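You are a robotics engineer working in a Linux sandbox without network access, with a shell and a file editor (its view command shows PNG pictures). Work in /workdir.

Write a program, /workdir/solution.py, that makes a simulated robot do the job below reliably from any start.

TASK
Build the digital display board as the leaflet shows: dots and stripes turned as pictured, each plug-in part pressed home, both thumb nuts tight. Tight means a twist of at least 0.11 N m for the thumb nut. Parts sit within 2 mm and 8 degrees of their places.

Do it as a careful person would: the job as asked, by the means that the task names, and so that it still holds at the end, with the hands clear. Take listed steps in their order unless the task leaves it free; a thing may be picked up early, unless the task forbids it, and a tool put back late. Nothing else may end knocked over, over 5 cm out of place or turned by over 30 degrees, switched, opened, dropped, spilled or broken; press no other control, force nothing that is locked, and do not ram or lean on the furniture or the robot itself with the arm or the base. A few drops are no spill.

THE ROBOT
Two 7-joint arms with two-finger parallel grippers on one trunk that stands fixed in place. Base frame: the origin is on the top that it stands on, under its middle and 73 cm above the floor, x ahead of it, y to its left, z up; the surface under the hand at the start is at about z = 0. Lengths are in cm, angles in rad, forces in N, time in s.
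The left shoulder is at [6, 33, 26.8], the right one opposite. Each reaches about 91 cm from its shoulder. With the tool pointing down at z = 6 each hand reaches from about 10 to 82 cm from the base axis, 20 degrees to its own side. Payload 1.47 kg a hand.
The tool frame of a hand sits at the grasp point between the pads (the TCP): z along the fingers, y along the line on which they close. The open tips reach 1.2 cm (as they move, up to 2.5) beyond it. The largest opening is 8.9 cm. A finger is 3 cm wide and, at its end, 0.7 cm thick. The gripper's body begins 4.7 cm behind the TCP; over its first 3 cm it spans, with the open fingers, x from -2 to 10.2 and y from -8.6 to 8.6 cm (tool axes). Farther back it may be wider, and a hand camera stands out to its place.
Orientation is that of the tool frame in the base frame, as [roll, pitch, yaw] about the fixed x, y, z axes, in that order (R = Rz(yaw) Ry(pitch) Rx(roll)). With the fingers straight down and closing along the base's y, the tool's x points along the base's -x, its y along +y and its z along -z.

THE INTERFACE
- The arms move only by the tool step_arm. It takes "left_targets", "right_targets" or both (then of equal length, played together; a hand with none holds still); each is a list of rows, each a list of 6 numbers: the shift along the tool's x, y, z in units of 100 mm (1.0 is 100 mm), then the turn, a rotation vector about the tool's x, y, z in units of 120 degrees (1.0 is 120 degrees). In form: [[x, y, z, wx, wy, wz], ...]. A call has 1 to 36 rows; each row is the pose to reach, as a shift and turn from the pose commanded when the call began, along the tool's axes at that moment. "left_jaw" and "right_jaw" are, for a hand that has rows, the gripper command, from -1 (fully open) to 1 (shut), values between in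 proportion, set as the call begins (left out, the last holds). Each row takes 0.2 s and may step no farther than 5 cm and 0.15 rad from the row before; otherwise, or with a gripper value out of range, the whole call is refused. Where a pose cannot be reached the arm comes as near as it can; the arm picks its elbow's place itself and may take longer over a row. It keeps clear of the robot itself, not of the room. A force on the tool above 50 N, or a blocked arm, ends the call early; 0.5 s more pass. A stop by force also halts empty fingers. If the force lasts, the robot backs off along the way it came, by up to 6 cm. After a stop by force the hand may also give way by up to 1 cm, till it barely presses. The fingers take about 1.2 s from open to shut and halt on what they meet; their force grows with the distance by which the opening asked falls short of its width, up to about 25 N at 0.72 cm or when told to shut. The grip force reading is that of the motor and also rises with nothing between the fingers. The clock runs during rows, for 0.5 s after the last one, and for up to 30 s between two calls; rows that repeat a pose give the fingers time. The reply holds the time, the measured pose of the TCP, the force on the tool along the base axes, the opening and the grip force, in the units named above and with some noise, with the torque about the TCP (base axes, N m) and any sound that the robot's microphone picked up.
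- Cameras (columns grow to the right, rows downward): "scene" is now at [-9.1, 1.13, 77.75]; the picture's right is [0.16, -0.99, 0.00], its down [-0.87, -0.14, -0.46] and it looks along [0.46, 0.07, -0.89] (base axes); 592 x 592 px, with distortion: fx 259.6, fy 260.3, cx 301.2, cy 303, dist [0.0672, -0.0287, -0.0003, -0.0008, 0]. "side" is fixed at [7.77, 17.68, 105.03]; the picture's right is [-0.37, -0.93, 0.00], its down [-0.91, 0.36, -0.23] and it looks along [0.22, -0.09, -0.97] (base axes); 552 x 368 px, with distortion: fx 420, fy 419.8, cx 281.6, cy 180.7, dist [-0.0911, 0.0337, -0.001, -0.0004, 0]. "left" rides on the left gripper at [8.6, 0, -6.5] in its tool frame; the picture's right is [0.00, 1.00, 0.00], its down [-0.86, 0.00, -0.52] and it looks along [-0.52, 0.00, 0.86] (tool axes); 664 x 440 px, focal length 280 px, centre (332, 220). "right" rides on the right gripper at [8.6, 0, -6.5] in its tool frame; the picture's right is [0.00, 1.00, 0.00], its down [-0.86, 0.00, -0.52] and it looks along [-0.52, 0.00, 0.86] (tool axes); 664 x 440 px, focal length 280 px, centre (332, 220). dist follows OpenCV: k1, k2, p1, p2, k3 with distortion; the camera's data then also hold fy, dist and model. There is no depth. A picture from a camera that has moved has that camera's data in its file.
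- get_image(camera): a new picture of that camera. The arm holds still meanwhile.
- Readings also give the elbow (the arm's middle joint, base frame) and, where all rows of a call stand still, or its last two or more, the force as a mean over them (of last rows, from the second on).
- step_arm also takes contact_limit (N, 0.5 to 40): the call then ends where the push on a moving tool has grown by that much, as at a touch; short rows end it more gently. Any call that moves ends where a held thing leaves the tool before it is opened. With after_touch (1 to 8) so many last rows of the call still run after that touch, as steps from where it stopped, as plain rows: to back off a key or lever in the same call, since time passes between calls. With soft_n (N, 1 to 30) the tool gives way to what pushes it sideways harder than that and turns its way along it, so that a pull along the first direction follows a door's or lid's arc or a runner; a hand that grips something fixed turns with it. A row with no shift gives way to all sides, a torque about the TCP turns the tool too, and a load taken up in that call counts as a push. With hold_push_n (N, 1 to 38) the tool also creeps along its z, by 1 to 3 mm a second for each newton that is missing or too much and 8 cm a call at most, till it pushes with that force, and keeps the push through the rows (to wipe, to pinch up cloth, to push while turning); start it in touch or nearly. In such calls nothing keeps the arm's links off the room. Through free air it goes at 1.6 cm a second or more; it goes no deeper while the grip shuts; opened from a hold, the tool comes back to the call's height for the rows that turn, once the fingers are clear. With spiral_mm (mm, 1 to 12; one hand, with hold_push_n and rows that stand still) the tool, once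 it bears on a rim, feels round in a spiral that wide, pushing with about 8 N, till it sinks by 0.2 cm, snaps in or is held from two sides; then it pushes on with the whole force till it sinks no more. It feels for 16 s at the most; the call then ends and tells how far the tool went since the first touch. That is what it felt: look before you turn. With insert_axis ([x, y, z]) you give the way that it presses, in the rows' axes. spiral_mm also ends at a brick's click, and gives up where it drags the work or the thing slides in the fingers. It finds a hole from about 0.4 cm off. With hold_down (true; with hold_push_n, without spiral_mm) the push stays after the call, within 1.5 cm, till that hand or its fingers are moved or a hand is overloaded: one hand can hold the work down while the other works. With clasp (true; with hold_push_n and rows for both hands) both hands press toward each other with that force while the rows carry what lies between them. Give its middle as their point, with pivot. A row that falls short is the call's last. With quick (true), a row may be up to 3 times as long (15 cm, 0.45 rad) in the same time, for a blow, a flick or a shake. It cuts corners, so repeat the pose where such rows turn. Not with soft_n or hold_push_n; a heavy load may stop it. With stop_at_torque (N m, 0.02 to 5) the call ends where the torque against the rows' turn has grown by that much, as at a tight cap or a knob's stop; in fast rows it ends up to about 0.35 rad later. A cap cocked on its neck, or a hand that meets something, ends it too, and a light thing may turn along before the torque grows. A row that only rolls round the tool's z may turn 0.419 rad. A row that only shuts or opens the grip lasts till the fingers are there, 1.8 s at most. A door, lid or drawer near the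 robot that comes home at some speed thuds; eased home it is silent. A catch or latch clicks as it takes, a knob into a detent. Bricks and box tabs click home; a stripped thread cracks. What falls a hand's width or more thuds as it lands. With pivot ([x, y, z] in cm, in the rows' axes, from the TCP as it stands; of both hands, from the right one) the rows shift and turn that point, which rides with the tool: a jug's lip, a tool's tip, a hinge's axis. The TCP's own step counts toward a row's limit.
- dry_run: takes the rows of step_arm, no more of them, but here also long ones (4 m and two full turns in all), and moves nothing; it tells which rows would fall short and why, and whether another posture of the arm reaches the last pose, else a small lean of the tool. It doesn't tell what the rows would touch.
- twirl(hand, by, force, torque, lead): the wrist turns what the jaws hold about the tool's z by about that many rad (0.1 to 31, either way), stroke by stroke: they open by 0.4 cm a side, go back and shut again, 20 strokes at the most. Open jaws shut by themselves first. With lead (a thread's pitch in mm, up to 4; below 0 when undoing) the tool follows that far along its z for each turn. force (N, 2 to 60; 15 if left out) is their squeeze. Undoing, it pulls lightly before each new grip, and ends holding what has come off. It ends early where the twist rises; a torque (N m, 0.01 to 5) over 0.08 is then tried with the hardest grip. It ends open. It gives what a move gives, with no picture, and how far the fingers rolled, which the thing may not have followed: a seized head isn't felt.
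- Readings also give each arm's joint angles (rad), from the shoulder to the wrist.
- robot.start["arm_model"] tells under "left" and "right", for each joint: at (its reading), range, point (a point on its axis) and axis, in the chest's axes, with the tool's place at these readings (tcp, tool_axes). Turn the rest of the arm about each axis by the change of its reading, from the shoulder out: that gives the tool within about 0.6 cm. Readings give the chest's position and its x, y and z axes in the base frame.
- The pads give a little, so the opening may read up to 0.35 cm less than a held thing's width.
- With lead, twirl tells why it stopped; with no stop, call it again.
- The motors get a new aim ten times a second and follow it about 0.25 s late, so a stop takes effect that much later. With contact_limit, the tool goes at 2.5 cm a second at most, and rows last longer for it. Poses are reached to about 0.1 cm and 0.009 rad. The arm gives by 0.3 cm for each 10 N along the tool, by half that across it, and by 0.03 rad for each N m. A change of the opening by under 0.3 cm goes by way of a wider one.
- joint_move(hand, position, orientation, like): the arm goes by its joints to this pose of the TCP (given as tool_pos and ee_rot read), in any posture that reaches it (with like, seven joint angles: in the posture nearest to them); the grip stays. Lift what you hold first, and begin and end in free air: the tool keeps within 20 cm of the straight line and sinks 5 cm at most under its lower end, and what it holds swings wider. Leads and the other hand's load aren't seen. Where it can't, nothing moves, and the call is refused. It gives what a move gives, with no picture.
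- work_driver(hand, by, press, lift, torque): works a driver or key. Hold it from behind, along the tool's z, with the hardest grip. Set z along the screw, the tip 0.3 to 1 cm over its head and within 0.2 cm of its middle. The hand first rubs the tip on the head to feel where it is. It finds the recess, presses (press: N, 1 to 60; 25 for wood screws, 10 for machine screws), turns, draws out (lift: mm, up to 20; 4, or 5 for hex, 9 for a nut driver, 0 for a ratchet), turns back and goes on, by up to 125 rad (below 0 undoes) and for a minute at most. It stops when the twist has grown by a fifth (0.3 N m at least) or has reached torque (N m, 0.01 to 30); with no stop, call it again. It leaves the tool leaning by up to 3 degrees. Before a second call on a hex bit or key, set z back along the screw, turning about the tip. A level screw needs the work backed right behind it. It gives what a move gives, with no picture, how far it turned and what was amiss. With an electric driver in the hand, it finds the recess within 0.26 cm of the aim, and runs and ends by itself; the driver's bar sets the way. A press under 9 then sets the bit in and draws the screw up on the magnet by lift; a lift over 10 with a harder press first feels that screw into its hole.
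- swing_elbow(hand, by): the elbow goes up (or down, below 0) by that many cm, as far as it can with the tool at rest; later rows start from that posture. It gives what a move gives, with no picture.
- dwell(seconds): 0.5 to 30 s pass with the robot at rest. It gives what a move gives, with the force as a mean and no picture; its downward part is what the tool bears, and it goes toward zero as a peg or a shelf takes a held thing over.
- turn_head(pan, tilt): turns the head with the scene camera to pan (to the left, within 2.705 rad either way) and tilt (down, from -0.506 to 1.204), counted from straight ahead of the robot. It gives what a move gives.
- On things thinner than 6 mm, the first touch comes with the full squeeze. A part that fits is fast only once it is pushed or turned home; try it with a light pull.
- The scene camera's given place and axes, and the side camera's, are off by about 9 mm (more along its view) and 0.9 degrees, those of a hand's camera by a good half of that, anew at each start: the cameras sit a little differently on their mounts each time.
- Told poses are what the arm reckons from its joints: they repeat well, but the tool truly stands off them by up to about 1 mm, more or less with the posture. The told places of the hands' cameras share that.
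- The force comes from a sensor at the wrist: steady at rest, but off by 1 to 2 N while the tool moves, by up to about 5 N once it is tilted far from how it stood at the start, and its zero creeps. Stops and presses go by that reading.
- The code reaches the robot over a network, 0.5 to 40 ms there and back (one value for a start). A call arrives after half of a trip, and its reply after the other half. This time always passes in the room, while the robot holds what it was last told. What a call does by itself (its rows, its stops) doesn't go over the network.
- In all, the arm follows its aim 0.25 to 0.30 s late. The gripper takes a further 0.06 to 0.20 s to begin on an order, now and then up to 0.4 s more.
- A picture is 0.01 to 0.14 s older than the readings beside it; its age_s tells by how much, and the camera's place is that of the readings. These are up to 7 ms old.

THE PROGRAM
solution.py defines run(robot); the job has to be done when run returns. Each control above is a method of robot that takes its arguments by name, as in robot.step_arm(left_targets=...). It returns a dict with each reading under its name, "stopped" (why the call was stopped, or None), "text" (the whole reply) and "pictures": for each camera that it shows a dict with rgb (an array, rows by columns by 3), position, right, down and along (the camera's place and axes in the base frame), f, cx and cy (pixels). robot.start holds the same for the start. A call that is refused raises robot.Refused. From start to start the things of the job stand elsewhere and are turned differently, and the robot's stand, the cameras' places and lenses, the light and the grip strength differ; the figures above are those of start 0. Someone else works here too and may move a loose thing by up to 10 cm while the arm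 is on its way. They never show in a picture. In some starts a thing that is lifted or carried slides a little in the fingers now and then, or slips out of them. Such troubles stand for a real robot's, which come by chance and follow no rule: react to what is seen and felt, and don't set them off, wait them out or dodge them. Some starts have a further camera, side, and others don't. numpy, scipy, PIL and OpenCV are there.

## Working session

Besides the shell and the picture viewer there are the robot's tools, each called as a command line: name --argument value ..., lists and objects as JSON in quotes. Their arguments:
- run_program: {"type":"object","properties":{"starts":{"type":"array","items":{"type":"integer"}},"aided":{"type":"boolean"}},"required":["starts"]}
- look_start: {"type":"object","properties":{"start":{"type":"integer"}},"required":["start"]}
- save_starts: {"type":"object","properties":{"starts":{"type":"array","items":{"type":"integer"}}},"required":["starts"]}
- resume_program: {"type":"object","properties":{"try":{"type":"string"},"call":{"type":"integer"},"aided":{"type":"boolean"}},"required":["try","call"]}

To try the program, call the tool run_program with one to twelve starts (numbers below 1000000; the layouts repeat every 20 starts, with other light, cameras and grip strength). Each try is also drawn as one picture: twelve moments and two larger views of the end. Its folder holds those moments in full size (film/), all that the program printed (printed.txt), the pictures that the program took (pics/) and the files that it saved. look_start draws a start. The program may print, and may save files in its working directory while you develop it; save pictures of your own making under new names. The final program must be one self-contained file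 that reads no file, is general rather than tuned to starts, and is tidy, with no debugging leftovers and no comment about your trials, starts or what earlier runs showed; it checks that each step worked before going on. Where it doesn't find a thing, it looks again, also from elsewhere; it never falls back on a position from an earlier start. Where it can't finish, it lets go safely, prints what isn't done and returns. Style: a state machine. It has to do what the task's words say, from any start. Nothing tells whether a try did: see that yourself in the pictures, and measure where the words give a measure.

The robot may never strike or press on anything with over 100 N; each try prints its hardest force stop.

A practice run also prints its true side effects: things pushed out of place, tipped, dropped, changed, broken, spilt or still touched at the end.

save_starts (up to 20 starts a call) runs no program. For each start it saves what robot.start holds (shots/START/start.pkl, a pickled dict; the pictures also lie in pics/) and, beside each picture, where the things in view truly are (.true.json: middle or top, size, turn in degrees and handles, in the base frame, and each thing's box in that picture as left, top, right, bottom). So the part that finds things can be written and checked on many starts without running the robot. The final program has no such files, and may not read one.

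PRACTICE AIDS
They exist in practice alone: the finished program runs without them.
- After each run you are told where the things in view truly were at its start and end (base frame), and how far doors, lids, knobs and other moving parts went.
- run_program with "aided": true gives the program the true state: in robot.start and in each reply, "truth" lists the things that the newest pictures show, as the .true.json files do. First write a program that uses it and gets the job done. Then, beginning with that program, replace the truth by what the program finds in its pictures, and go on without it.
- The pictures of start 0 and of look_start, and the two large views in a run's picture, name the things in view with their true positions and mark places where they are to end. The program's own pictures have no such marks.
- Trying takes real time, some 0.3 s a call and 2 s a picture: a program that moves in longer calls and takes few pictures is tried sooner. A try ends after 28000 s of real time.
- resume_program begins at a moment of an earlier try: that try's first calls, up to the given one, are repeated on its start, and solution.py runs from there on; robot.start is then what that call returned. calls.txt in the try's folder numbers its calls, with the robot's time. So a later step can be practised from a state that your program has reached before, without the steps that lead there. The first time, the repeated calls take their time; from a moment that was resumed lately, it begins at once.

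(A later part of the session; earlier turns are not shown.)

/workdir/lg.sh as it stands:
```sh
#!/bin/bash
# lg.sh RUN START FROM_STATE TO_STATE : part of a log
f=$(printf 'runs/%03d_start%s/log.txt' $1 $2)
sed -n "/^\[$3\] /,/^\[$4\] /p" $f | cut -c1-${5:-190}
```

```bash
cd /workdir && cat src/e_view.py; grep -n "TIGHT_NUT" src/*.py | head -3; cat exp/t_parts.py; cat exp/rv.py
```

```text
# ----------------------------------------------------------------------------
# Pictures
# ----------------------------------------------------------------------------

# How each paint looks: mean and spread of log red/green, log green/blue and log brightness against the table nearby.
LOOKS = {
    "wood": [(0.25, 0.29, 0.0, 0.03, 0.04, 0.08, 0.97), (0.22, 0.21, -0.03, 0.03, 0.05, 0.14, 0.03)],
    "pine": [(0.23, 0.31, 0.02, 0.03, 0.04, 0.11, 1.0)],
    "pink": [(0.39, -0.05, 0.08, 0.03, 0.03, 0.1, 1.0)],
    "green": [(-0.41, 0.29, -0.43, 0.07, 0.04, 0.1, 0.49), (-0.58, 0.38, -0.44, 0.06, 0.04, 0.1, 0.31),
              (-0.23, 0.18, -0.32, 0.08, 0.05, 0.19, 0.2)],
    "navy": [(-0.2, -0.3, -0.33, 0.04, 0.04, 0.11, 0.52), (-0.11, -0.22, -0.36, 0.04, 0.04, 0.12, 0.48)],
    "paper": [(0.03, 0.02, 0.25, 0.04, 0.04, 0.2, 1.0)],
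    "print": [(0.03, 0.02, 0.25, 0.04, 0.04, 0.2, 0.5), (-0.3, 0.2, -0.3, 0.3, 0.2, 0.4, 0.5)],
    "black": [(0.05, -0.01, -0.62, 0.03, 0.03, 0.17, 0.79), (0.18, 0.15, -0.44, 0.04, 0.06, 0.31, 0.16),
              (0.06, 0.02, -0.13, 0.03, 0.03, 0.33, 0.06)],
    "face": [(0.07, 0.02, -0.6, 0.04, 0.04, 0.16, 0.67), (0.08, 0.05, 0.07, 0.03, 0.03, 0.35, 0.33)],
    "white": [(0.06, 0.04, 0.49, 0.03, 0.03, 0.14, 0.87), (0.06, 0.03, -0.35, 0.03, 0.03, 0.33, 0.13)],
    "grey": [(0.07, 0.02, 0.38, 0.03, 0.04, 0.17, 0.84), (0.0, -0.08, 0.12, 0.04, 0.04, 0.31, 0.16)],
    "text": [(0.04, 0.02, 0.02, 0.02, 0.03, 0.17, 0.76), (0.05, 0.0, -0.51, 0.03, 0.03, 0.16, 0.24)],
    "red": [(0.95, 0.14, -0.35, 0.08, 0.06, 0.13, 0.6), (0.61, 0.13, -0.11, 0.17, 0.11, 0.22, 0.4)],
    "yellow": [(0.2, 0.94, 0.13, 0.03, 0.14, 0.12, 0.71), (0.17, 0.58, 0.27, 0.05, 0.18, 0.15, 0.29)],
    "orange": [(0.41, 0.79, 0.04, 0.04, 0.14, 0.13, 0.76), (0.32, 0.42, 0.16, 0.04, 0.09, 0.18, 0.24)],
    "blue": [(-0.29, -0.52, -0.25, 0.08, 0.05, 0.14, 0.45), (-0.11, -0.39, -0.05, 0.07, 0.08, 0.2, 0.23),
             (0.06, -0.16, 0.16, 0.08, 0.13, 0.25, 0.14), (-0.02, -0.56, -0.15, 0.1, 0.07, 0.15, 0.18)],
    "brown": [(0.54, 0.21, -0.43, 0.07, 0.06, 0.14, 0.64), (0.28, 0.11, 0.0, 0.09, 0.07, 0.19, 0.36)],
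    "stripe": [(0.06, 0.0, 0.45, 0.04, 0.05, 0.15, 0.92), (0.0, -0.18, 0.13, 0.04, 0.07, 0.25, 0.08)],
    "metal": [(0.06, 0.01, 0.31, 0.04, 0.04, 0.2, 0.68), (0.17, 0.16, 0.12, 0.03, 0.05, 0.21, 0.27),
              (-0.06, -0.02, -0.08, 0.07, 0.09, 0.29, 0.05)],
    "lid": [(0.2, 0.14, 0.14, 0.04, 0.07, 0.15, 0.52), (0.07, -0.01, 0.41, 0.03, 0.05, 0.18, 0.48)],
    "nylon": [(0.07, 0.04, 0.4, 0.03, 0.04, 0.14, 0.7), (0.12, 0.12, 0.31, 0.03, 0.04, 0.19, 0.3)],
    "wire": [(0.2, 0.15, -0.07, 0.04, 0.06, 0.22, 0.55), (0.08, 0.01, 0.39, 0.04, 0.05, 0.23, 0.29),
             (0.12, -0.1, -0.2, 0.1, 0.1, 0.24, 0.16)],
    "mirror": [(0.16, 0.2, 0.32, 0.03, 0.03, 0.13, 0.6), (0.16, 0.2, 0.32, 0.03, 0.03, 0.13, 0.3),
               (0.09, 0.04, 0.42, 0.03, 0.04, 0.13, 0.1)],
    "brass": [(0.25, 0.66, -0.09, 0.03, 0.08, 0.21, 0.79), (0.05, 0.29, 0.55, 0.05, 0.22, 0.14, 0.21)],
    "knurl": [(0.37, 0.9, -0.2, 0.03, 0.13, 0.13, 0.57), (0.24, 0.45, 0.16, 0.04, 0.16, 0.13, 0.43)],
    "glass": [(1.05, 0.16, -1.33, 0.02, 0.07, 0.16, 0.5), (0.92, 0.11, -1.1, 0.1, 0.09, 0.24, 0.2),
              (0.56, 0.04, -1.2, 0.13, 0.05, 0.22, 0.3)],
    "hole": [(0.05, 0.06, -0.11, 0.03, 0.04, 0.47, 0.77), (0.26, 0.73, -0.39, 0.05, 0.15, 0.29, 0.23)],
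    "pit": [(0.05, -0.01, -1.05, 0.03, 0.03, 0.38, 0.91), (0.57, -0.08, -0.74, 0.11, 0.03, 0.35, 0.09)],
    "pins": [(0.16, 0.14, -0.16, 0.03, 0.04, 0.29, 0.55), (0.12, 0.05, -0.58, 0.04, 0.05, 0.25, 0.1),
             (0.25, 0.3, -0.05, 0.04, 0.06, 0.19, 0.1), (0.06, 0.02, 0.42, 0.04, 0.04, 0.22, 0.2), (0.08, 0.05, 0.9, 0.04, 0.05, 0.22, 0.05)],
}
PAINTS = list(LOOKS)
# Shade darkens a paint, tints it like the table and blurs its hue. Odds of each depth of it on level, slanted and upright faces:
SHADES, SHADE_BLURS = (np.outer([0, 0.25, 0.5, 0.75, 1, 1.25], change) for change in ([0.11, 0.13, -0.7], [0.06, 0.06, 0]))
SHADE_ODDS = np.array([[0.85, 0.1, 0.03, 0.012, 0.005, 0.003], [0.3, 0.3, 0.2, 0.12, 0.06, 0.02], [0.03, 0.08, 0.17, 0.3, 0.3, 0.12]])
# The large surfaces by which the light is judged (table, foam, board, fixture): mean look and spread of the hue.
GROUNDS = np.float32([[0.25, 0.3, 0, 0.035, 0.04], [0.39, -0.04, 0.06, 0.04, 0.04], [-0.45, 0.33, -0.45, 0.16, 0.08], [-0.16, -0.26, -0.38, 0.07, 0.06]])

# Colours are binned, more finely near that of the table; the last bin stands for pixels that tell nothing.
BINS = np.array([44, 44, 28])
BIN_MIDDLE, BIN_SCALE, BIN_STEP = np.array([0.2, 0.2, -0.3]), np.array([0.2, 0.2, 1.0]), np.array([0.1, 0.11, 0.085])
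BLIND = BINS.prod()


def colour_bins(features):
    index = np.clip(np.arcsinh((features - BIN_MIDDLE) / BIN_SCALE) / BIN_STEP + BINS / 2, 0, BINS - 1).astype(np.uint16)
    return ((index[..., 0] * BINS[1] + index[..., 1]) * BINS[2] + index[..., 2]).astype(np.uint16)


def paint_costs():
    """For each paint, slope of the face and colour bin, how unlikely the face is to look like that."""
    scales = [BIN_MIDDLE[i] + BIN_SCALE[i] * np.sinh((np.arange(BINS[i]) + 0.5 - BINS[i] / 2) * BIN_STEP[i]) for i in range(3)]
    table = np.zeros((len(PAINTS), len(SHADE_ODDS), BLIND + 1), np.float32)
    for rows, blobs in zip(table, LOOKS.values()):
        blobs = np.array(blobs)
        means, spreads = blobs[:, :3] + SHADES[:, None], np.hypot(blobs[:, 3:6], SHADE_BLURS[:, None])
        bells = [np.exp(-0.5 * ((scales[i] - means[..., i, None]) / spreads[..., i, None]) ** 2) / spreads[..., i, None] for i in range(3)]
        density = np.einsum("k,ska,skb,skc->sabc", blobs[:, 6], *bells).reshape(len(SHADES), -1)
        rows[:, :-1] = -np.log(SHADE_ODDS @ density + 3)
    return table.reshape(-1, BLIND + 1)


COSTS = paint_costs()


def look_of(paints, upward):
    """The rows of COSTS for paints on faces whose normals have these upward parts."""
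    return 3 * paints + (upward < 0.85) + (upward < 0.3)


def log_colour(rgb):
    r, g, b = cv2.split(np.log(cv2.GaussianBlur(rgb.astype(np.float32), (0, 0), 0.6) + 8))
    return cv2.merge([r - g, g - b, (r + 2 * g + b) / 4])


def colour_cast(colour):
    """By how much a picture's hues are off, going by the table, the paper and the other large surfaces."""
    chroma = colour[::5, ::5, :2][colour[::5, ::5, 2] > np.log(55)]
    hues = np.arange(-1.2, 1.21, 0.02)
    counts = np.histogram2d(*chroma.T, [hues, hues])[0].astype(np.float32)
    grid = np.stack(np.meshgrid(hues[20:-20], hues[20:-20], indexing="ij"), -1)
    surfaces = np.vstack([GROUNDS, LOOKS["paper"][0][:5]])
    odds = np.exp(-0.5 * (((grid[:, :, None] - surfaces[:, :2]) / surfaces[:, 3:]) ** 2).sum(3)) @ [60, 10, 8, 8, 35]
    fit = cv2.matchTemplate(counts, np.log1p(odds).astype(np.float32), cv2.TM_CCORR)
    casts = grid[:len(fit), :len(fit)] + 0.41
    cast = casts.reshape(-1, 2)[np.argmax(fit * np.exp(-np.sum(casts ** 2, 2)))]
    table = np.linalg.norm(chroma - GROUNDS[0, :2] - cast, axis=1) < 0.08
    return np.float32(np.median(chroma[table], axis=0) - GROUNDS[0, :2] if table.any() else cast)


def told_pose(picture):
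    axes = np.array([picture["right"], picture["down"], picture["along"]], float).T
    return pose(picture["position"], Rotation.from_matrix(axes).as_matrix())


class Camera:
    """A hand camera: where the robot says it is mounted, how far off it truly sits, and its colour cast."""

    def __init__(self, picture, tool):
        self.told_mount = inv(tool) @ told_pose(picture)
        self.error = np.eye(4)
        self.focal, self.centre = float(picture["f"]), np.float32([picture["cx"], picture["cy"]]) - 0.5
        self.casts = []

    def balance(self, colour):
        """Take the colour cast out of a picture, going by this and the first few others."""
        if len(self.casts) < 9:
            self.casts.append(colour_cast(colour))
        colour[..., :2] -= np.median(self.casts, axis=0)


class View:
    """A picture from a hand camera, with what is known to be in the way."""

    def __init__(self, picture, camera, tool, opening, balls, held=None):
        self.rgb = np.asarray(picture["rgb"])
        self.smooth = cv2.GaussianBlur(self.rgb, (0, 0), 0.7)
        self.camera, self.opening, self.balls = camera, opening, balls
        self.tool, self.held = tool, held
        self.size = np.array(self.rgb.shape[1::-1])
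        self.blocked = self.colours = self.bins = self.ground = None
        self.develop()

    eye = property(lambda self: self.tool @ self.camera.told_mount @ self.camera.error)

    def develop(self):
        self.blocked = self._blocked()
        self.colours = self._colours()

    def pixels(self, local):
        return local[..., :2] / np.maximum(local[..., 2:], 0.5) * self.camera.focal + self.camera.centre

    def project(self, points):
        return self.pixels(apply(inv(self.eye), points))

    def rays(self, pixels):
        flat = (np.asarray(pixels, float) - self.camera.centre) / self.camera.focal
        return unit(np.concatenate([flat, np.ones_like(flat[..., :1])], -1)) @ self.eye[:3, :3].T

    def at_height(self, pixels, z):
        rays, origin = self.rays(pixels), self.eye[:3, 3]
        return origin + rays * (z - origin[2]) / np.minimum(rays[..., 2:], -1e-3)

    def offsets(self, pixels):
        """Places in the flattened picture; those outside it fall on its blind border."""
        u, v = (np.clip(pixels[..., i] + 0.5, 0, self.size[i] - 1).astype(np.int32) for i in (0, 1))
        return v * np.int32(self.size[0]) + u

    def sees(self, points):
        return ~self.blocked.ravel()[self.offsets(self.project(points))]

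    def grid(self, step):
        return np.stack(np.meshgrid(*[(np.arange(n // step) + 0.5) * step - 0.5 for n in self.size]), -1)

    def enlarged(self, coarse):
        return cv2.resize(coarse, tuple(self.size), interpolation=cv2.INTER_LINEAR)

    def draw(self, canvas, solids, T, value=None):
        """Fill in the faces that the solids turn to the camera, with the value or their paints."""
        local = inv(self.eye) @ T
        eye = inv(local)[:3, 3]
        for solid in solids:
            corners = apply(local, solid.corners)
            for k in np.flatnonzero(solid.normals @ eye > solid.offsets):
                loop = in_front(corners[solid.faces[k]])
                if len(loop) > 2:
                    outline = np.round(self.pixels(loop) * 8).astype(np.int32)
                    look = look_of(PAINTS.index(solid.paints[k]), T[2, :3] @ solid.normals[k])
                    cv2.fillConvexPoly(canvas, outline, int(look) if value is None else value, shift=3)

    def expect(self, things):
        """Work out how well the table and the things on it, as (shape, pose) from the bottom up, explain each pixel."""
        self.bins = self.colours.copy()
        paints = np.full(self.bins.shape, look_of(PAINTS.index("wood"), 1), np.uint8)
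        for shape, T in things:
            self.draw(paints, shape.in_drawing_order(apply(inv(T), self.eye[:3, 3])), T)
        near = np.ones((3, 3), np.uint8)
        layers = paints, cv2.dilate(paints, near), cv2.erode(paints, near)
        self.ground = np.minimum.reduce([COSTS[layer, self.bins] for layer in layers]).astype(np.float16)
        for shape, T in things:
            if shape is LEAFLET:
                self.overlook(shape.solids, shifted(T, -0.3 * T[:3, 0]))
        return paints

    def overlook(self, solids, T):
        """From now on the pixels that show these solids tell nothing."""
        mask = np.zeros(self.bins.shape, np.uint8)
        self.draw(mask, solids, T, 1)
        covered = cv2.dilate(mask, np.ones((5, 5), np.uint8)) > 0
        self.bins[covered], self.ground[covered] = BLIND, 0

    def _blocked(self):
        """The pixels that show the robot itself or what it holds."""
        rays = self.rays(self.grid(4))
        reach = self.balls[:, :3] - self.eye[:3, 3]
        along = rays @ reach.T
        arms = ((np.sum(reach ** 2, 1) - along ** 2 < self.balls[:, 3] ** 2) & (along > 0)).any(2)
        mask = self.enlarged(arms.astype(np.uint8))
        self.draw(mask, STAND.solids, np.eye(4), 1)
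        self.draw(mask, finger_solids(self.opening), self.tool, 1)
        if self.held:
            self.draw(mask, self.held[0].shape.solids, self.tool @ self.held[1], 1)
        mask = cv2.dilate(mask, np.ones((9, 9) if self.camera.error[:3, 3].any() else (29, 29), np.uint8))
        mask[[0, -1]] = mask[:, [0, -1]] = 1
        return mask > 0

    def _colours(self):
        """Each pixel's colour, with the light that falls there taken out."""
        colour = log_colour(self.rgb)
        self.camera.balance(colour)
        small = colour[2::4, 2::4]
        match = np.exp(-0.25 * (((small[:, :, None, :2] - GROUNDS[:, :2]) / GROUNDS[:, 3:]) ** 2).sum(3))
        samples, trust = small[..., 2] - GROUNDS[match.argmax(2), 2], match.max(2) * ~self.blocked[2::4, 2::4]
        light = np.full_like(samples, np.sum(samples * trust) / (trust.sum() + 1e-6))
        for blur, slack in ((12, 1.0), (5, 0.35), (3, 0.2)):
            weight = trust * np.exp(-0.5 * ((samples - light) / slack) ** 2)
            light = (cv2.GaussianBlur(samples * weight, (0, 0), blur) + 0.02 * light) / (cv2.GaussianBlur(weight, (0, 0), blur) + 0.02)
        colour[..., 2] -= self.enlarged(light)
        return np.where(self.blocked, BLIND, colour_bins(colour)).astype(np.uint16)


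def in_front(loop, near=1.0):
    """The part of a polygon, in camera axes, that lies in front of the camera."""
    if loop[:, 2].min() >= near:
        return loop
    kept = []
    for a, b in zip(loop, np.roll(loop, -1, 0)):
        if a[2] >= near:
            kept.append(a)
        if (a[2] < near) != (b[2] < near):
            kept.append(a + (b - a) * (near - a[2]) / (b[2] - a[2]))
    return np.array(kept)
src/d_models.py:7:PCB_TOP, SOCKET_TOP, TIGHT_NUT = 1.6, 2.2, 3.55
src/l_job.py:477:            foot = max(TIGHT_NUT, foot - (abs(float(rolled[1])) if rolled else 0) * THREAD_PITCH / (2 * np.pi))
src/l_job.py:484:        down = shifted(seat.place, (TIGHT_NUT - seat.place[2, 3]) * Z)
from data import *
import sys
NAME={'digit module':'digit','colon module':'colon','orange relay':'relay','buzzer module':'buzzer','white fuse':'fuse','coin cell':'cell','white spacer':'spacer','red window pane':'pane'}
def short(n): return NAME.get(n) or ('nut' if 'nut' in n else 'red cap' if 'red' in n else 'yellow cap' if 'yellow' in n else n)
FIX={'leaflet':LEAFLET,'board':BOARD,'foam':FOAM,'rack':RACK}
def dump(tb,f): pickle.dump(({n:tb.fixtures[sh] for n,sh in FIX.items() if sh in tb.fixtures},[(p.kind.name,p.pose,p.leaning,p.score,p.match,p.share) for p in tb.loose]),open(f,'wb'))
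def undump(f):
    fx,ps=pickle.load(open(f,'rb')); tb=Table(fx['board']); tb.fixtures={FIX[n]:T for n,T in fx.items()}; tb.loose=[Part(KINDS[p[0]],*p[1:]) for p in ps]; return tb
if __name__=='__main__':
  for s in map(int,sys.argv[1:]):
    rig,st,V,B=calibrated(s); t=time.time(); tb=Table(B); tb.find_fixtures(V); tb.find_at_home(V); tb.find_missing(V,plan_round(B[:3,3],30,48)); P=tb.loose; dump(tb,f'exp/table{s}.pkl')
    TT=all_truth(V); line=[]; used=set()
    for x in TT:
        c=np.array(x['centre']); d=[np.linalg.norm(apply(p.pose,p.kind.shape.centre)-c) for p in P]; i=int(np.argmin(d)); p=P[i]; n=short(x['name'])
        if d[i]>1.5: line.append(f'MISS {n} {c}'); continue
        used.add(i); tilt=angle_between(p.pose[:3,2],Z); bad=p.kind.name!=n or d[i]>.35
        if n not in('fuse','cell','spacer','nut'):
            bad|=abs(tilt-x['tilt'])>12 or (x['tilt']<60 and n not in('buzzer','red cap','yellow cap') and abs(wrap(heading(p.pose[:3,0])-x['yaw'],360/p.kind.spins))>12)
        if bad: line.append(f"{n}->{p.kind.name} d={d[i]:.1f} t={x['tilt']}/{tilt:.0f} y={x['yaw']}/{heading(p.pose[:3,0]):.0f} m={p.match:.1f} s={p.share:.2f} {p.leaning:d}")
    small=('nut','red cap','yellow cap')
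    print(s,round(time.time()-t),'s',f'min b{min(P[i].belief for i in used):.1f}','|',' | '.join(line),' extra:',' | '.join(f'{p.kind.name} {p.middle[0]:.0f},{p.middle[1]:.0f} m{p.match:.1f} s{p.share:.2f}' for i,p in enumerate(P) if i not in used and not (p.kind.name in small and p.belief>1)),[int(sum(p.kind.name==n and p.belief>1 for p in P)) for n in small],flush=True)
"""dev: rebuild views and job state of a logged run"""
from data import *
exec(open('/workdir/exp/log.py').read().split('RESUME=None')[0].split('_look=Arm.look')[0].replace('def print(','def _p(').replace('def note(','def _n('))
def note(*a): print('  .',*a)
class FakeRobot:
    Refused=type('Refused',(Exception,),{})
    def __init__(s,st): s.start=st
def job_at(run,start,k):
    d=rundir(run,start); st=pickle.load(open(d+'/start.pkl','rb')); job=Job(FakeRobot(st))
    state,data=_restore(job,f'{d}/st/{k}.pkl'); job.rig.reading=dict(job.rig.reading,**data['reading']); job.update_room(); return job
_M={}
def metas(run,start):
    if (run,start) not in _M:
        d=rundir(run,start); meta=pickle.load(open(d+'/meta.pkl','rb'))
        files=[f for f in sorted(glob.glob(d+'/pics/*.png'),key=lambda f:int(os.path.basename(f).split('_')[0])) if not os.path.basename(f).startswith('000')]
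        for m,f in zip(meta,files[len(files)-len(meta):]): m['file']=f
        _M[run,start]=meta
    return _M[run,start]
def view_at(run,start,i,job=None):
    m=dict(metas(run,start)[i]); m['rgb']=cv2.imread(m['file'])[:,:,::-1].copy()
    job=job or job_at(run,start,max(m["state"],3 if os.path.exists(rundir(run,start)+"/st/3.pkl") else 0)); R=dict(job.rig.reading); keep=job.rig.reading; job.rig.reading=R
    for k in ('left','right'): R[k+'_joint angles']=m['q'][k]
    a=job.rig.arms[m['cam']]; v=View(m,a.camera,m['T'][m['cam']],m['w'][m['cam']],a.balls_in_sight(),m['held'] and (KINDS[m['held'][0]],m['held'][1])); v.m=m
    job.rig.reading=keep
    return job,v
import lib; lib.note=note
def _leans(T): R=T[:3,:3]; return f'{heading(R[:,0]):.0f}/{np.degrees(np.arctan2(R[2,0],-R[2,2])):.0f}/{np.degrees(np.arcsin(R[2,1])):.0f}'
leans=_leans
```

```bash
cd /workdir && cat src/f_fit.py; cat ed.py
```

```text
# ----------------------------------------------------------------------------
# Fitting shapes to pictures
# ----------------------------------------------------------------------------

RANDOM = np.random.default_rng(0)


def nudged(T, centre, moves):
    """The pose T after each of the moves: a shift and a rotation vector about the centre, in base axes."""
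    moves = np.atleast_2d(moves)
    turns = Rotation.from_rotvec(moves[:, 3:]).as_matrix()
    poses = np.tile(np.eye(4), (len(moves), 1, 1))
    poses[:, :3, :3] = turns @ T[:3, :3]
    poses[:, :3, 3] = turns @ (T[:3, 3] - centre) + centre + moves[:, :3]
    return poses


def likeness(views, shape, poses, step, shaded=False):
    """How much better than the ground behind it the shape explains the pictures at each pose, and its area in them.

    With `shaded`, faces that the shape itself hides are left out; that is slower.
    """
    points, areas, paints = shape.skin(step)
    poses = np.reshape(poses, (-1, 4, 4))
    score, area, whole = np.zeros((3, len(poses)))
    batch = 1 + 60000 // len(points)
    for some in (slice(i, i + batch) for i in range(0, len(poses), batch)):
        looks = look_of(paints, poses[some, 2, :3] @ unit(areas).T) * (BLIND + 1)
        for view in views:
            local = (inv(view.eye) @ poses[some]).astype(np.float32)
            seen = points @ local[:, :3, :3].transpose(0, 2, 1) + local[:, None, :3, 3]
            eyes = -np.einsum("nab,na->nb", local[:, :3, :3], local[:, :3, 3])
            weight = np.maximum(0, eyes @ areas.T - np.sum(areas * points, 1)) * view.camera.focal ** 2 / np.maximum(seen[..., 2], 3) ** 3
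            if shaded:
                weight *= [~shape.hides(points, eye) for eye in eyes]
            at = view.offsets(view.pixels(seen))
            bins = view.bins.ravel()[at]
            score[some] += np.sum(weight * (view.ground.ravel()[at] - COSTS.ravel()[looks + bins]), 1)
            area[some] += np.sum(weight * (bins != BLIND), 1)
            whole[some] += weight.sum(1)
    return score, np.maximum(area, whole / 2)


def climb(score, T, centre, play, rounds=8, tries=100):
    """The best pose near T, found by drawing poses ever closer round the best ones so far."""
    mean, cover = np.zeros(6), play.T @ play
    for _ in range(rounds):
        moves = np.vstack([mean, RANDOM.multivariate_normal(mean, cover, tries)])
        best = moves[np.argsort(-score(nudged(T, centre, moves)))[:tries // 8]]
        cover = 0.3 * cover + 0.7 * (best - mean).T @ (best - mean) / len(best)
        mean = best.mean(0)
    return nudged(T, centre, mean)[0]


class Outline:
    """The edges of a shape as they are found in a picture, within `reach` pixels of where its pose puts them."""

    def __init__(self, view, shape, T, reach, others=(), among=None, with_print=False):
        self.view = view
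        points, steps, one, two, paints, printed = shape.edges
        eye = apply(inv(T), view.eye[:3, 3])
        first, second = np.sum(one * (eye - points), 1) > 0, np.sum(two * (eye - points), 1) > 0
        keep = ((first ^ second) | (first & second & (paints[:, 0] != paints[:, 1]))) & (~printed | (with_print or reach < 2.5))
        keep &= among(points) if among else view.sees(apply(T, points))
        for blocker, place, grow in [(shape, T, -0.005), *[(*other, 0.08) for other in others]]:
            keep[keep] = ~blocker.hides(apply(inv(place) @ T, points[keep]), apply(inv(place), view.eye[:3, 3]), grow)
        self.points = points[keep]
        self.pixels = view.project(apply(T, self.points))
        along = view.project(apply(T, self.points + steps[keep])) - self.pixels
        self.normals = unit(along)[:, ::-1] * [1, -1]
        self.lengths = np.minimum(np.linalg.norm(along, axis=1), 4)
        self.weights, self.slopes = self.lengths, np.zeros((0, 1))
        if keep.any():
            self._search(unit(along), reach)

    def _search(self, along, reach):
        across = np.arange(-reach - 1, reach + 1.1, 0.5)
        line = self.pixels[:, None] + across[:, None] * self.normals[:, None]
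        lines = [(line + k * along[:, None]).astype(np.float32) for k in (-1, 0, 1)]
        profile = sum(cv2.remap(self.view.smooth, places, None, cv2.INTER_LINEAR).astype(np.float32) for places in lines)
        slope = self.slopes = np.linalg.norm(profile[:, 2:] - profile[:, :-2], axis=2) / (profile[:, 1:-1].mean((1, 2)) + 90)[:, None]
        peaks = slope[:, 1:-1] * (slope[:, 1:-1] >= np.maximum(slope[:, 2:], slope[:, :-2]))
        i = (peaks * np.exp(-0.5 * (across[2:-2] / reach) ** 2)).argmax(1)
        rows = np.arange(len(i))
        before, top, after = (slope[rows, i + k] for k in range(3))
        offset = across[2 + i] + np.clip(0.25 * (before - after) / np.minimum(before - 2 * top + after, -1e-6), -0.5, 0.5)
        self.pixels = self.pixels + offset[:, None] * self.normals
        self.weights = self.lengths * np.clip((peaks[rows, i] - 0.03) / 0.08, 0, 1)

    def misses(self, T):
        return np.sum((self.view.project(apply(T, self.points)) - self.pixels) * self.normals, 1)


def share_found(outlines, poses):
    found = sum(outline.weights @ np.exp(-outline.misses(T) ** 2) for outline, T in zip(outlines, poses))
    return found / (sum(outline.lengths.sum() for outline in outlines) + 1e-6)


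def descend(misses, weights, spread, scale, guess=0):
    """The values, each about zero within its spread, that make the misses least. Misses over `scale` count little."""
    spread = np.asarray(spread, float)
    guess = guess + np.zeros(len(spread))
    start = misses(guess)
    slopes = np.stack([(misses(guess + 1e-3 * row) - start) / 1e-3 for row in np.diag(spread)], 1)
    x = guess / spread
    start = start - slopes @ x
    for _ in range(5):
        trust = 0.1 * weights / (scale ** 2 + (start + slopes @ x) ** 2)
        x = -np.linalg.solve((slopes.T * trust) @ slopes + np.eye(len(x)), (slopes.T * trust) @ start)
    return x * spread


def snug(views, shape, T, play, reaches=(3, 2, 1.5), others=(), among=None):
    """The pose near T at which the edges fit best, and the share of the edges that are found there."""
    start, centre, x = T, apply(T, shape.centre), 0
    for reach in reaches:
        outlines = [Outline(view, shape, T, reach, others, among) for view in views]

        def misses(values):
            moved = nudged(start, centre, values @ play)[0]
            return np.concatenate([outline.misses(moved) for outline in outlines])

        x = descend(misses, np.concatenate([outline.weights for outline in outlines]), np.ones(len(play)), reach / 4, x)
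        T = nudged(start, centre, x @ play)[0]
    return T, share_found(outlines, [T] * len(outlines))


def lined_up(views, shape, T, span, others=()):
    """The pose T shifted over the table, by up to the span, to where the most of its edges lie on edges in the pictures."""
    shifts = np.stack(np.meshgrid(*[np.linspace(-span, span, 25)] * 2), -1).reshape(-1, 2)
    scores = np.zeros(len(shifts))
    for view in views:
        outline = Outline(view, shape, T, 16, others, with_print=True)
        rates = np.array([outline.misses(shifted(T, 0.1 * axis)) - outline.misses(T) for axis in (X, Y)]) / 0.1
        plain = np.clip((outline.slopes - 0.03) / 0.15, 0, 1)
        at = np.clip(np.round(2 * shifts @ rates + (plain.shape[1] - 1) / 2), 0, plain.shape[1] - 1).astype(int)
        scores += plain[np.arange(len(plain)), at] @ outline.lengths
    return shifted(T, np.r_[shifts[scores.argmax()], 0])


def level(shift, turn):
    """The play of a thing that stays flat on the table: each row is a likely move, as `nudged` takes it."""
    return np.diag([shift, shift, 0, 0, 0, turn])[[0, 1, 5]]


def free(shift, turn):
    return np.diag([shift] * 3 + [turn] * 3)


def difference(a, b):
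    """The shift and the rotation vector that lead from the pose b to a, in base axes."""
    return np.r_[a[:3, 3] - b[:3, 3], rotvec(a[:3, :3] @ b[:3, :3].T)]


def calibrate(camera, views, board):
    """Find how the camera truly sits, from pictures that show the fingers and the board with the hand turned different ways.

    Returns the board's pose, and the least share of edges found on the board or the fingers.
    """
    sightings, shares = [], []
    for view in views:
        T = climb(lambda poses: likeness([view], BOARD, poses, 0.5)[0], board, board[:3, 3], level(1.2, 0.04))
        T = climb(lambda poses: likeness([view], BOARD, poses, 0.4)[0], T, T[:3, 3], np.diag([0.2, 0.2, 0.5, 0.015, 0.015, 0.01]), 6, 60)
        T, share = snug([view], BOARD, T, free(0.3, 0.02), (5, 3, 2, 1.5))
        sightings.append(inv(view.eye) @ T)
        shares.append(share)
    fingers = [Shape(finger_solids(view.opening), 0.08) for view in views]
    spread = np.r_[free(0.4, 0.006).diagonal(), 1, 1, 0.04]
    x = np.zeros(len(spread))
    for reach in (0, 9, 6, 4, 2.5, 1.5, 1.5):
        outlines = [Outline(view, shape, view.tool, reach, among=lambda p: p[:, 2] > fingertip(view.opening) - 2.8)
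                    for view, shape in zip(views, fingers) if reach]

        def misses(values):
            camera.error, place = twist(values[:6]), board @ twist(np.r_[values[6:8], 0, 0, 0, values[8]])
            apart = [difference(view.eye @ T, place) / free(0.05, 0.002).diagonal() * (reach + 1) / 12 for view, T in zip(views, sightings)]
            return np.concatenate(apart + [outline.misses(outline.view.tool) for outline in outlines])

        weights = np.concatenate([np.full(6 * len(views), 90)] + [outline.weights / 3 for outline in outlines])
        x = descend(misses, weights, spread, (reach + 1) / 4 if reach else 3, x)
        misses(x)
    for view in views:
        view.develop()
    return board @ twist(np.r_[x[6:8], 0, 0, 0, x[8]]), min(np.median(shares), share_found(outlines, [view.tool for view in views]))
def edit(p,*pairs):
    p='/workdir/'+p; s=open(p).read()
    for a,b in pairs:
        assert s.count(a)>=1,(p,a)
        s=s.replace(a,b)
    open(p,'w').write(s)
def cut(p,a,b,new=''):
    """replace from a up to (not including) b"""
    p='/workdir/'+p; s=open(p).read(); i=s.index(a); j=s.index(b,i) if b else len(s)
    open(p,'w').write(s[:i]+new+s[j:])
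```

```bash
cd /workdir && grep -h " tw " runs/042_start40[0127]/log.txt runs/042_start41[136]/log.txt | cut -c1-330 | head -24; ./lg.sh 042 401 0 1000 200 | grep -n "TIGHTEN\|VERIFY .*nut" 
```

```text
   #700 1304 tw l0 by=31 lea=0.7 tor=0.16 p=[36.31,10.26,6.22] F=[0.9,-0.5,0.4] w=2.59  fingers rolled: 17.453 | strokes: 7
   #702 1366 tw l0 by=31 lea=0.7 tor=0.16 p=[36.37,10.15,6.07] F=[0.7,-0.4,0.5] w=2.59  fingers rolled: 15.708 | strokes: 6
   #704 1402 tw l0 by=31 lea=0.7 tor=0.16 p=[36.24,10.2,6.07] F=[0.8,-0.5,0.7] w=2.59 the twist at the wrist rose to the torque asked for fingers rolled: 4.712 | strokes: 4
   #728 1422 tw l0 by=31 lea=0.7 tor=0.16 p=[31.26,5.19,6.47] F=[0.5,0.4,0.6] w=2.75  fingers rolled: 17.628 | strokes: 7
   #730 1484 tw l0 by=31 lea=0.7 tor=0.16 p=[31.31,5.14,6.23] F=[0.5,0.1,0.5] w=2.8  fingers rolled: 15.708 | strokes: 6
   #732 1520 tw l0 by=31 lea=0.7 tor=0.16 p=[31.3,5.13,6.1] F=[0.5,0.3,0.4] w=2.8 the twist at the wrist rose to the torque asked for fingers rolled: 5.149 | strokes: 4
   #759 1630 tw l0 by=31 lea=0.7 tor=0.16 p=[31.22,-10.65,6.3] F=[0.6,0.3,0.3] w=2.67  fingers rolled: 17.977 | strokes: 7
   #761 1692 tw l0 by=31 lea=0.7 tor=0.16 p=[31.22,-10.59,6.3] F=[0.3,0.1,0.5] w=2.6  fingers rolled: 16.232 | strokes: 6
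   #763 1726 tw l0 by=31 lea=0.7 tor=0.16 p=[31.27,-10.61,6.12] F=[0.5,0.2,0.2] w=2.6 the twist at the wrist rose to the torque asked for fingers rolled: 3.56 | strokes: 4
   #929 1800 tw r0 by=31 lea=0.7 tor=0.16 p=[26.31,0.17,6.44] F=[-1.4,-0.6,1.0] w=2.75  fingers rolled: 16.581 | strokes: 6
   #931 1871 tw r0 by=31 lea=0.7 tor=0.16 p=[26.23,0.13,6.07] F=[-1.7,-0.9,1.2] w=2.75  fingers rolled: 18.85 | strokes: 7
   #933 1896 tw r0 by=31 lea=0.7 tor=0.16 p=[26.24,0.11,6.1] F=[-1.7,-1.0,0.9] w=2.67 the twist at the wrist rose to the torque asked for fingers rolled: 2.566 | strokes: 3
   #961 2006 tw l0 by=31 lea=0.7 tor=0.16 p=[26.2,-15.61,6.4] F=[-1.0,0.7,-0.1] w=2.59  fingers rolled: 16.232 | strokes: 6
   #963 2067 tw l0 by=31 lea=0.7 tor=0.16 p=[26.27,-15.75,6.37] F=[-0.7,0.7,-0.1] w=2.59  fingers rolled: 15.708 | strokes: 6
   #965 2104 tw l0 by=31 lea=0.7 tor=0.16 p=[26.24,-15.65,6.24] F=[-0.9,0.7,-0.1] w=2.59 the twist at the wrist rose to the torque asked for fingers rolled: 5.655 | strokes: 4
   #741 1433 tw l0 by=31 lea=0.7 tor=0.16 p=[26.28,0.21,6.24] F=[0.1,-0.2,0.1] w=2.79  fingers rolled: 18.5 | strokes: 7
   #743 1494 tw l0 by=31 lea=0.7 tor=0.16 p=[26.27,0.09,6.34] F=[0.2,0.3,0.1] w=2.6  fingers rolled: 15.882 | strokes: 6
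   #745 1528 tw l0 by=31 lea=0.7 tor=0.16 p=[26.29,0.17,6.07] F=[0.4,0.1,0.3] w=2.6 the twist at the wrist rose to the torque asked for fingers rolled: 3.578 | strokes: 4
   #777 1644 tw r0 by=31 lea=0.7 tor=0.16 p=[26.38,-15.75,6.47] F=[-0.3,0.0,0.2] w=2.79  fingers rolled: 18.5 | strokes: 7
   #779 1705 tw r0 by=31 lea=0.7 tor=0.16 p=[26.25,-15.72,6.1] F=[-0.4,-0.4,0.3] w=2.6  fingers rolled: 16.232 | strokes: 6
   #781 1739 tw r0 by=31 lea=0.7 tor=0.16 p=[26.31,-15.69,6.19] F=[-0.3,-0.5,0.2] w=2.6 the twist at the wrist rose to the torque asked for fingers rolled: 3.176 | strokes: 4
   #683 1303 tw l0 by=31 lea=0.7 tor=0.16 p=[36.39,10.12,6.31] F=[-0.3,0.3,0.0] w=2.6  fingers rolled: 15.882 | strokes: 6
   #685 1365 tw l0 by=31 lea=0.7 tor=0.16 p=[36.3,10.2,6.21] F=[-0.4,0.5,0.1] w=2.6  fingers rolled: 15.708 | strokes: 6
   #687 1409 tw l0 by=31 lea=0.7 tor=0.16 p=[36.24,10.17,6.14] F=[-0.2,0.3,0.5] w=2.6 the twist at the wrist rose to the torque asked for fingers rolled: 6.318 | strokes: 5sed: can't read runs/034_start401/log.txt: No such file or directory
```

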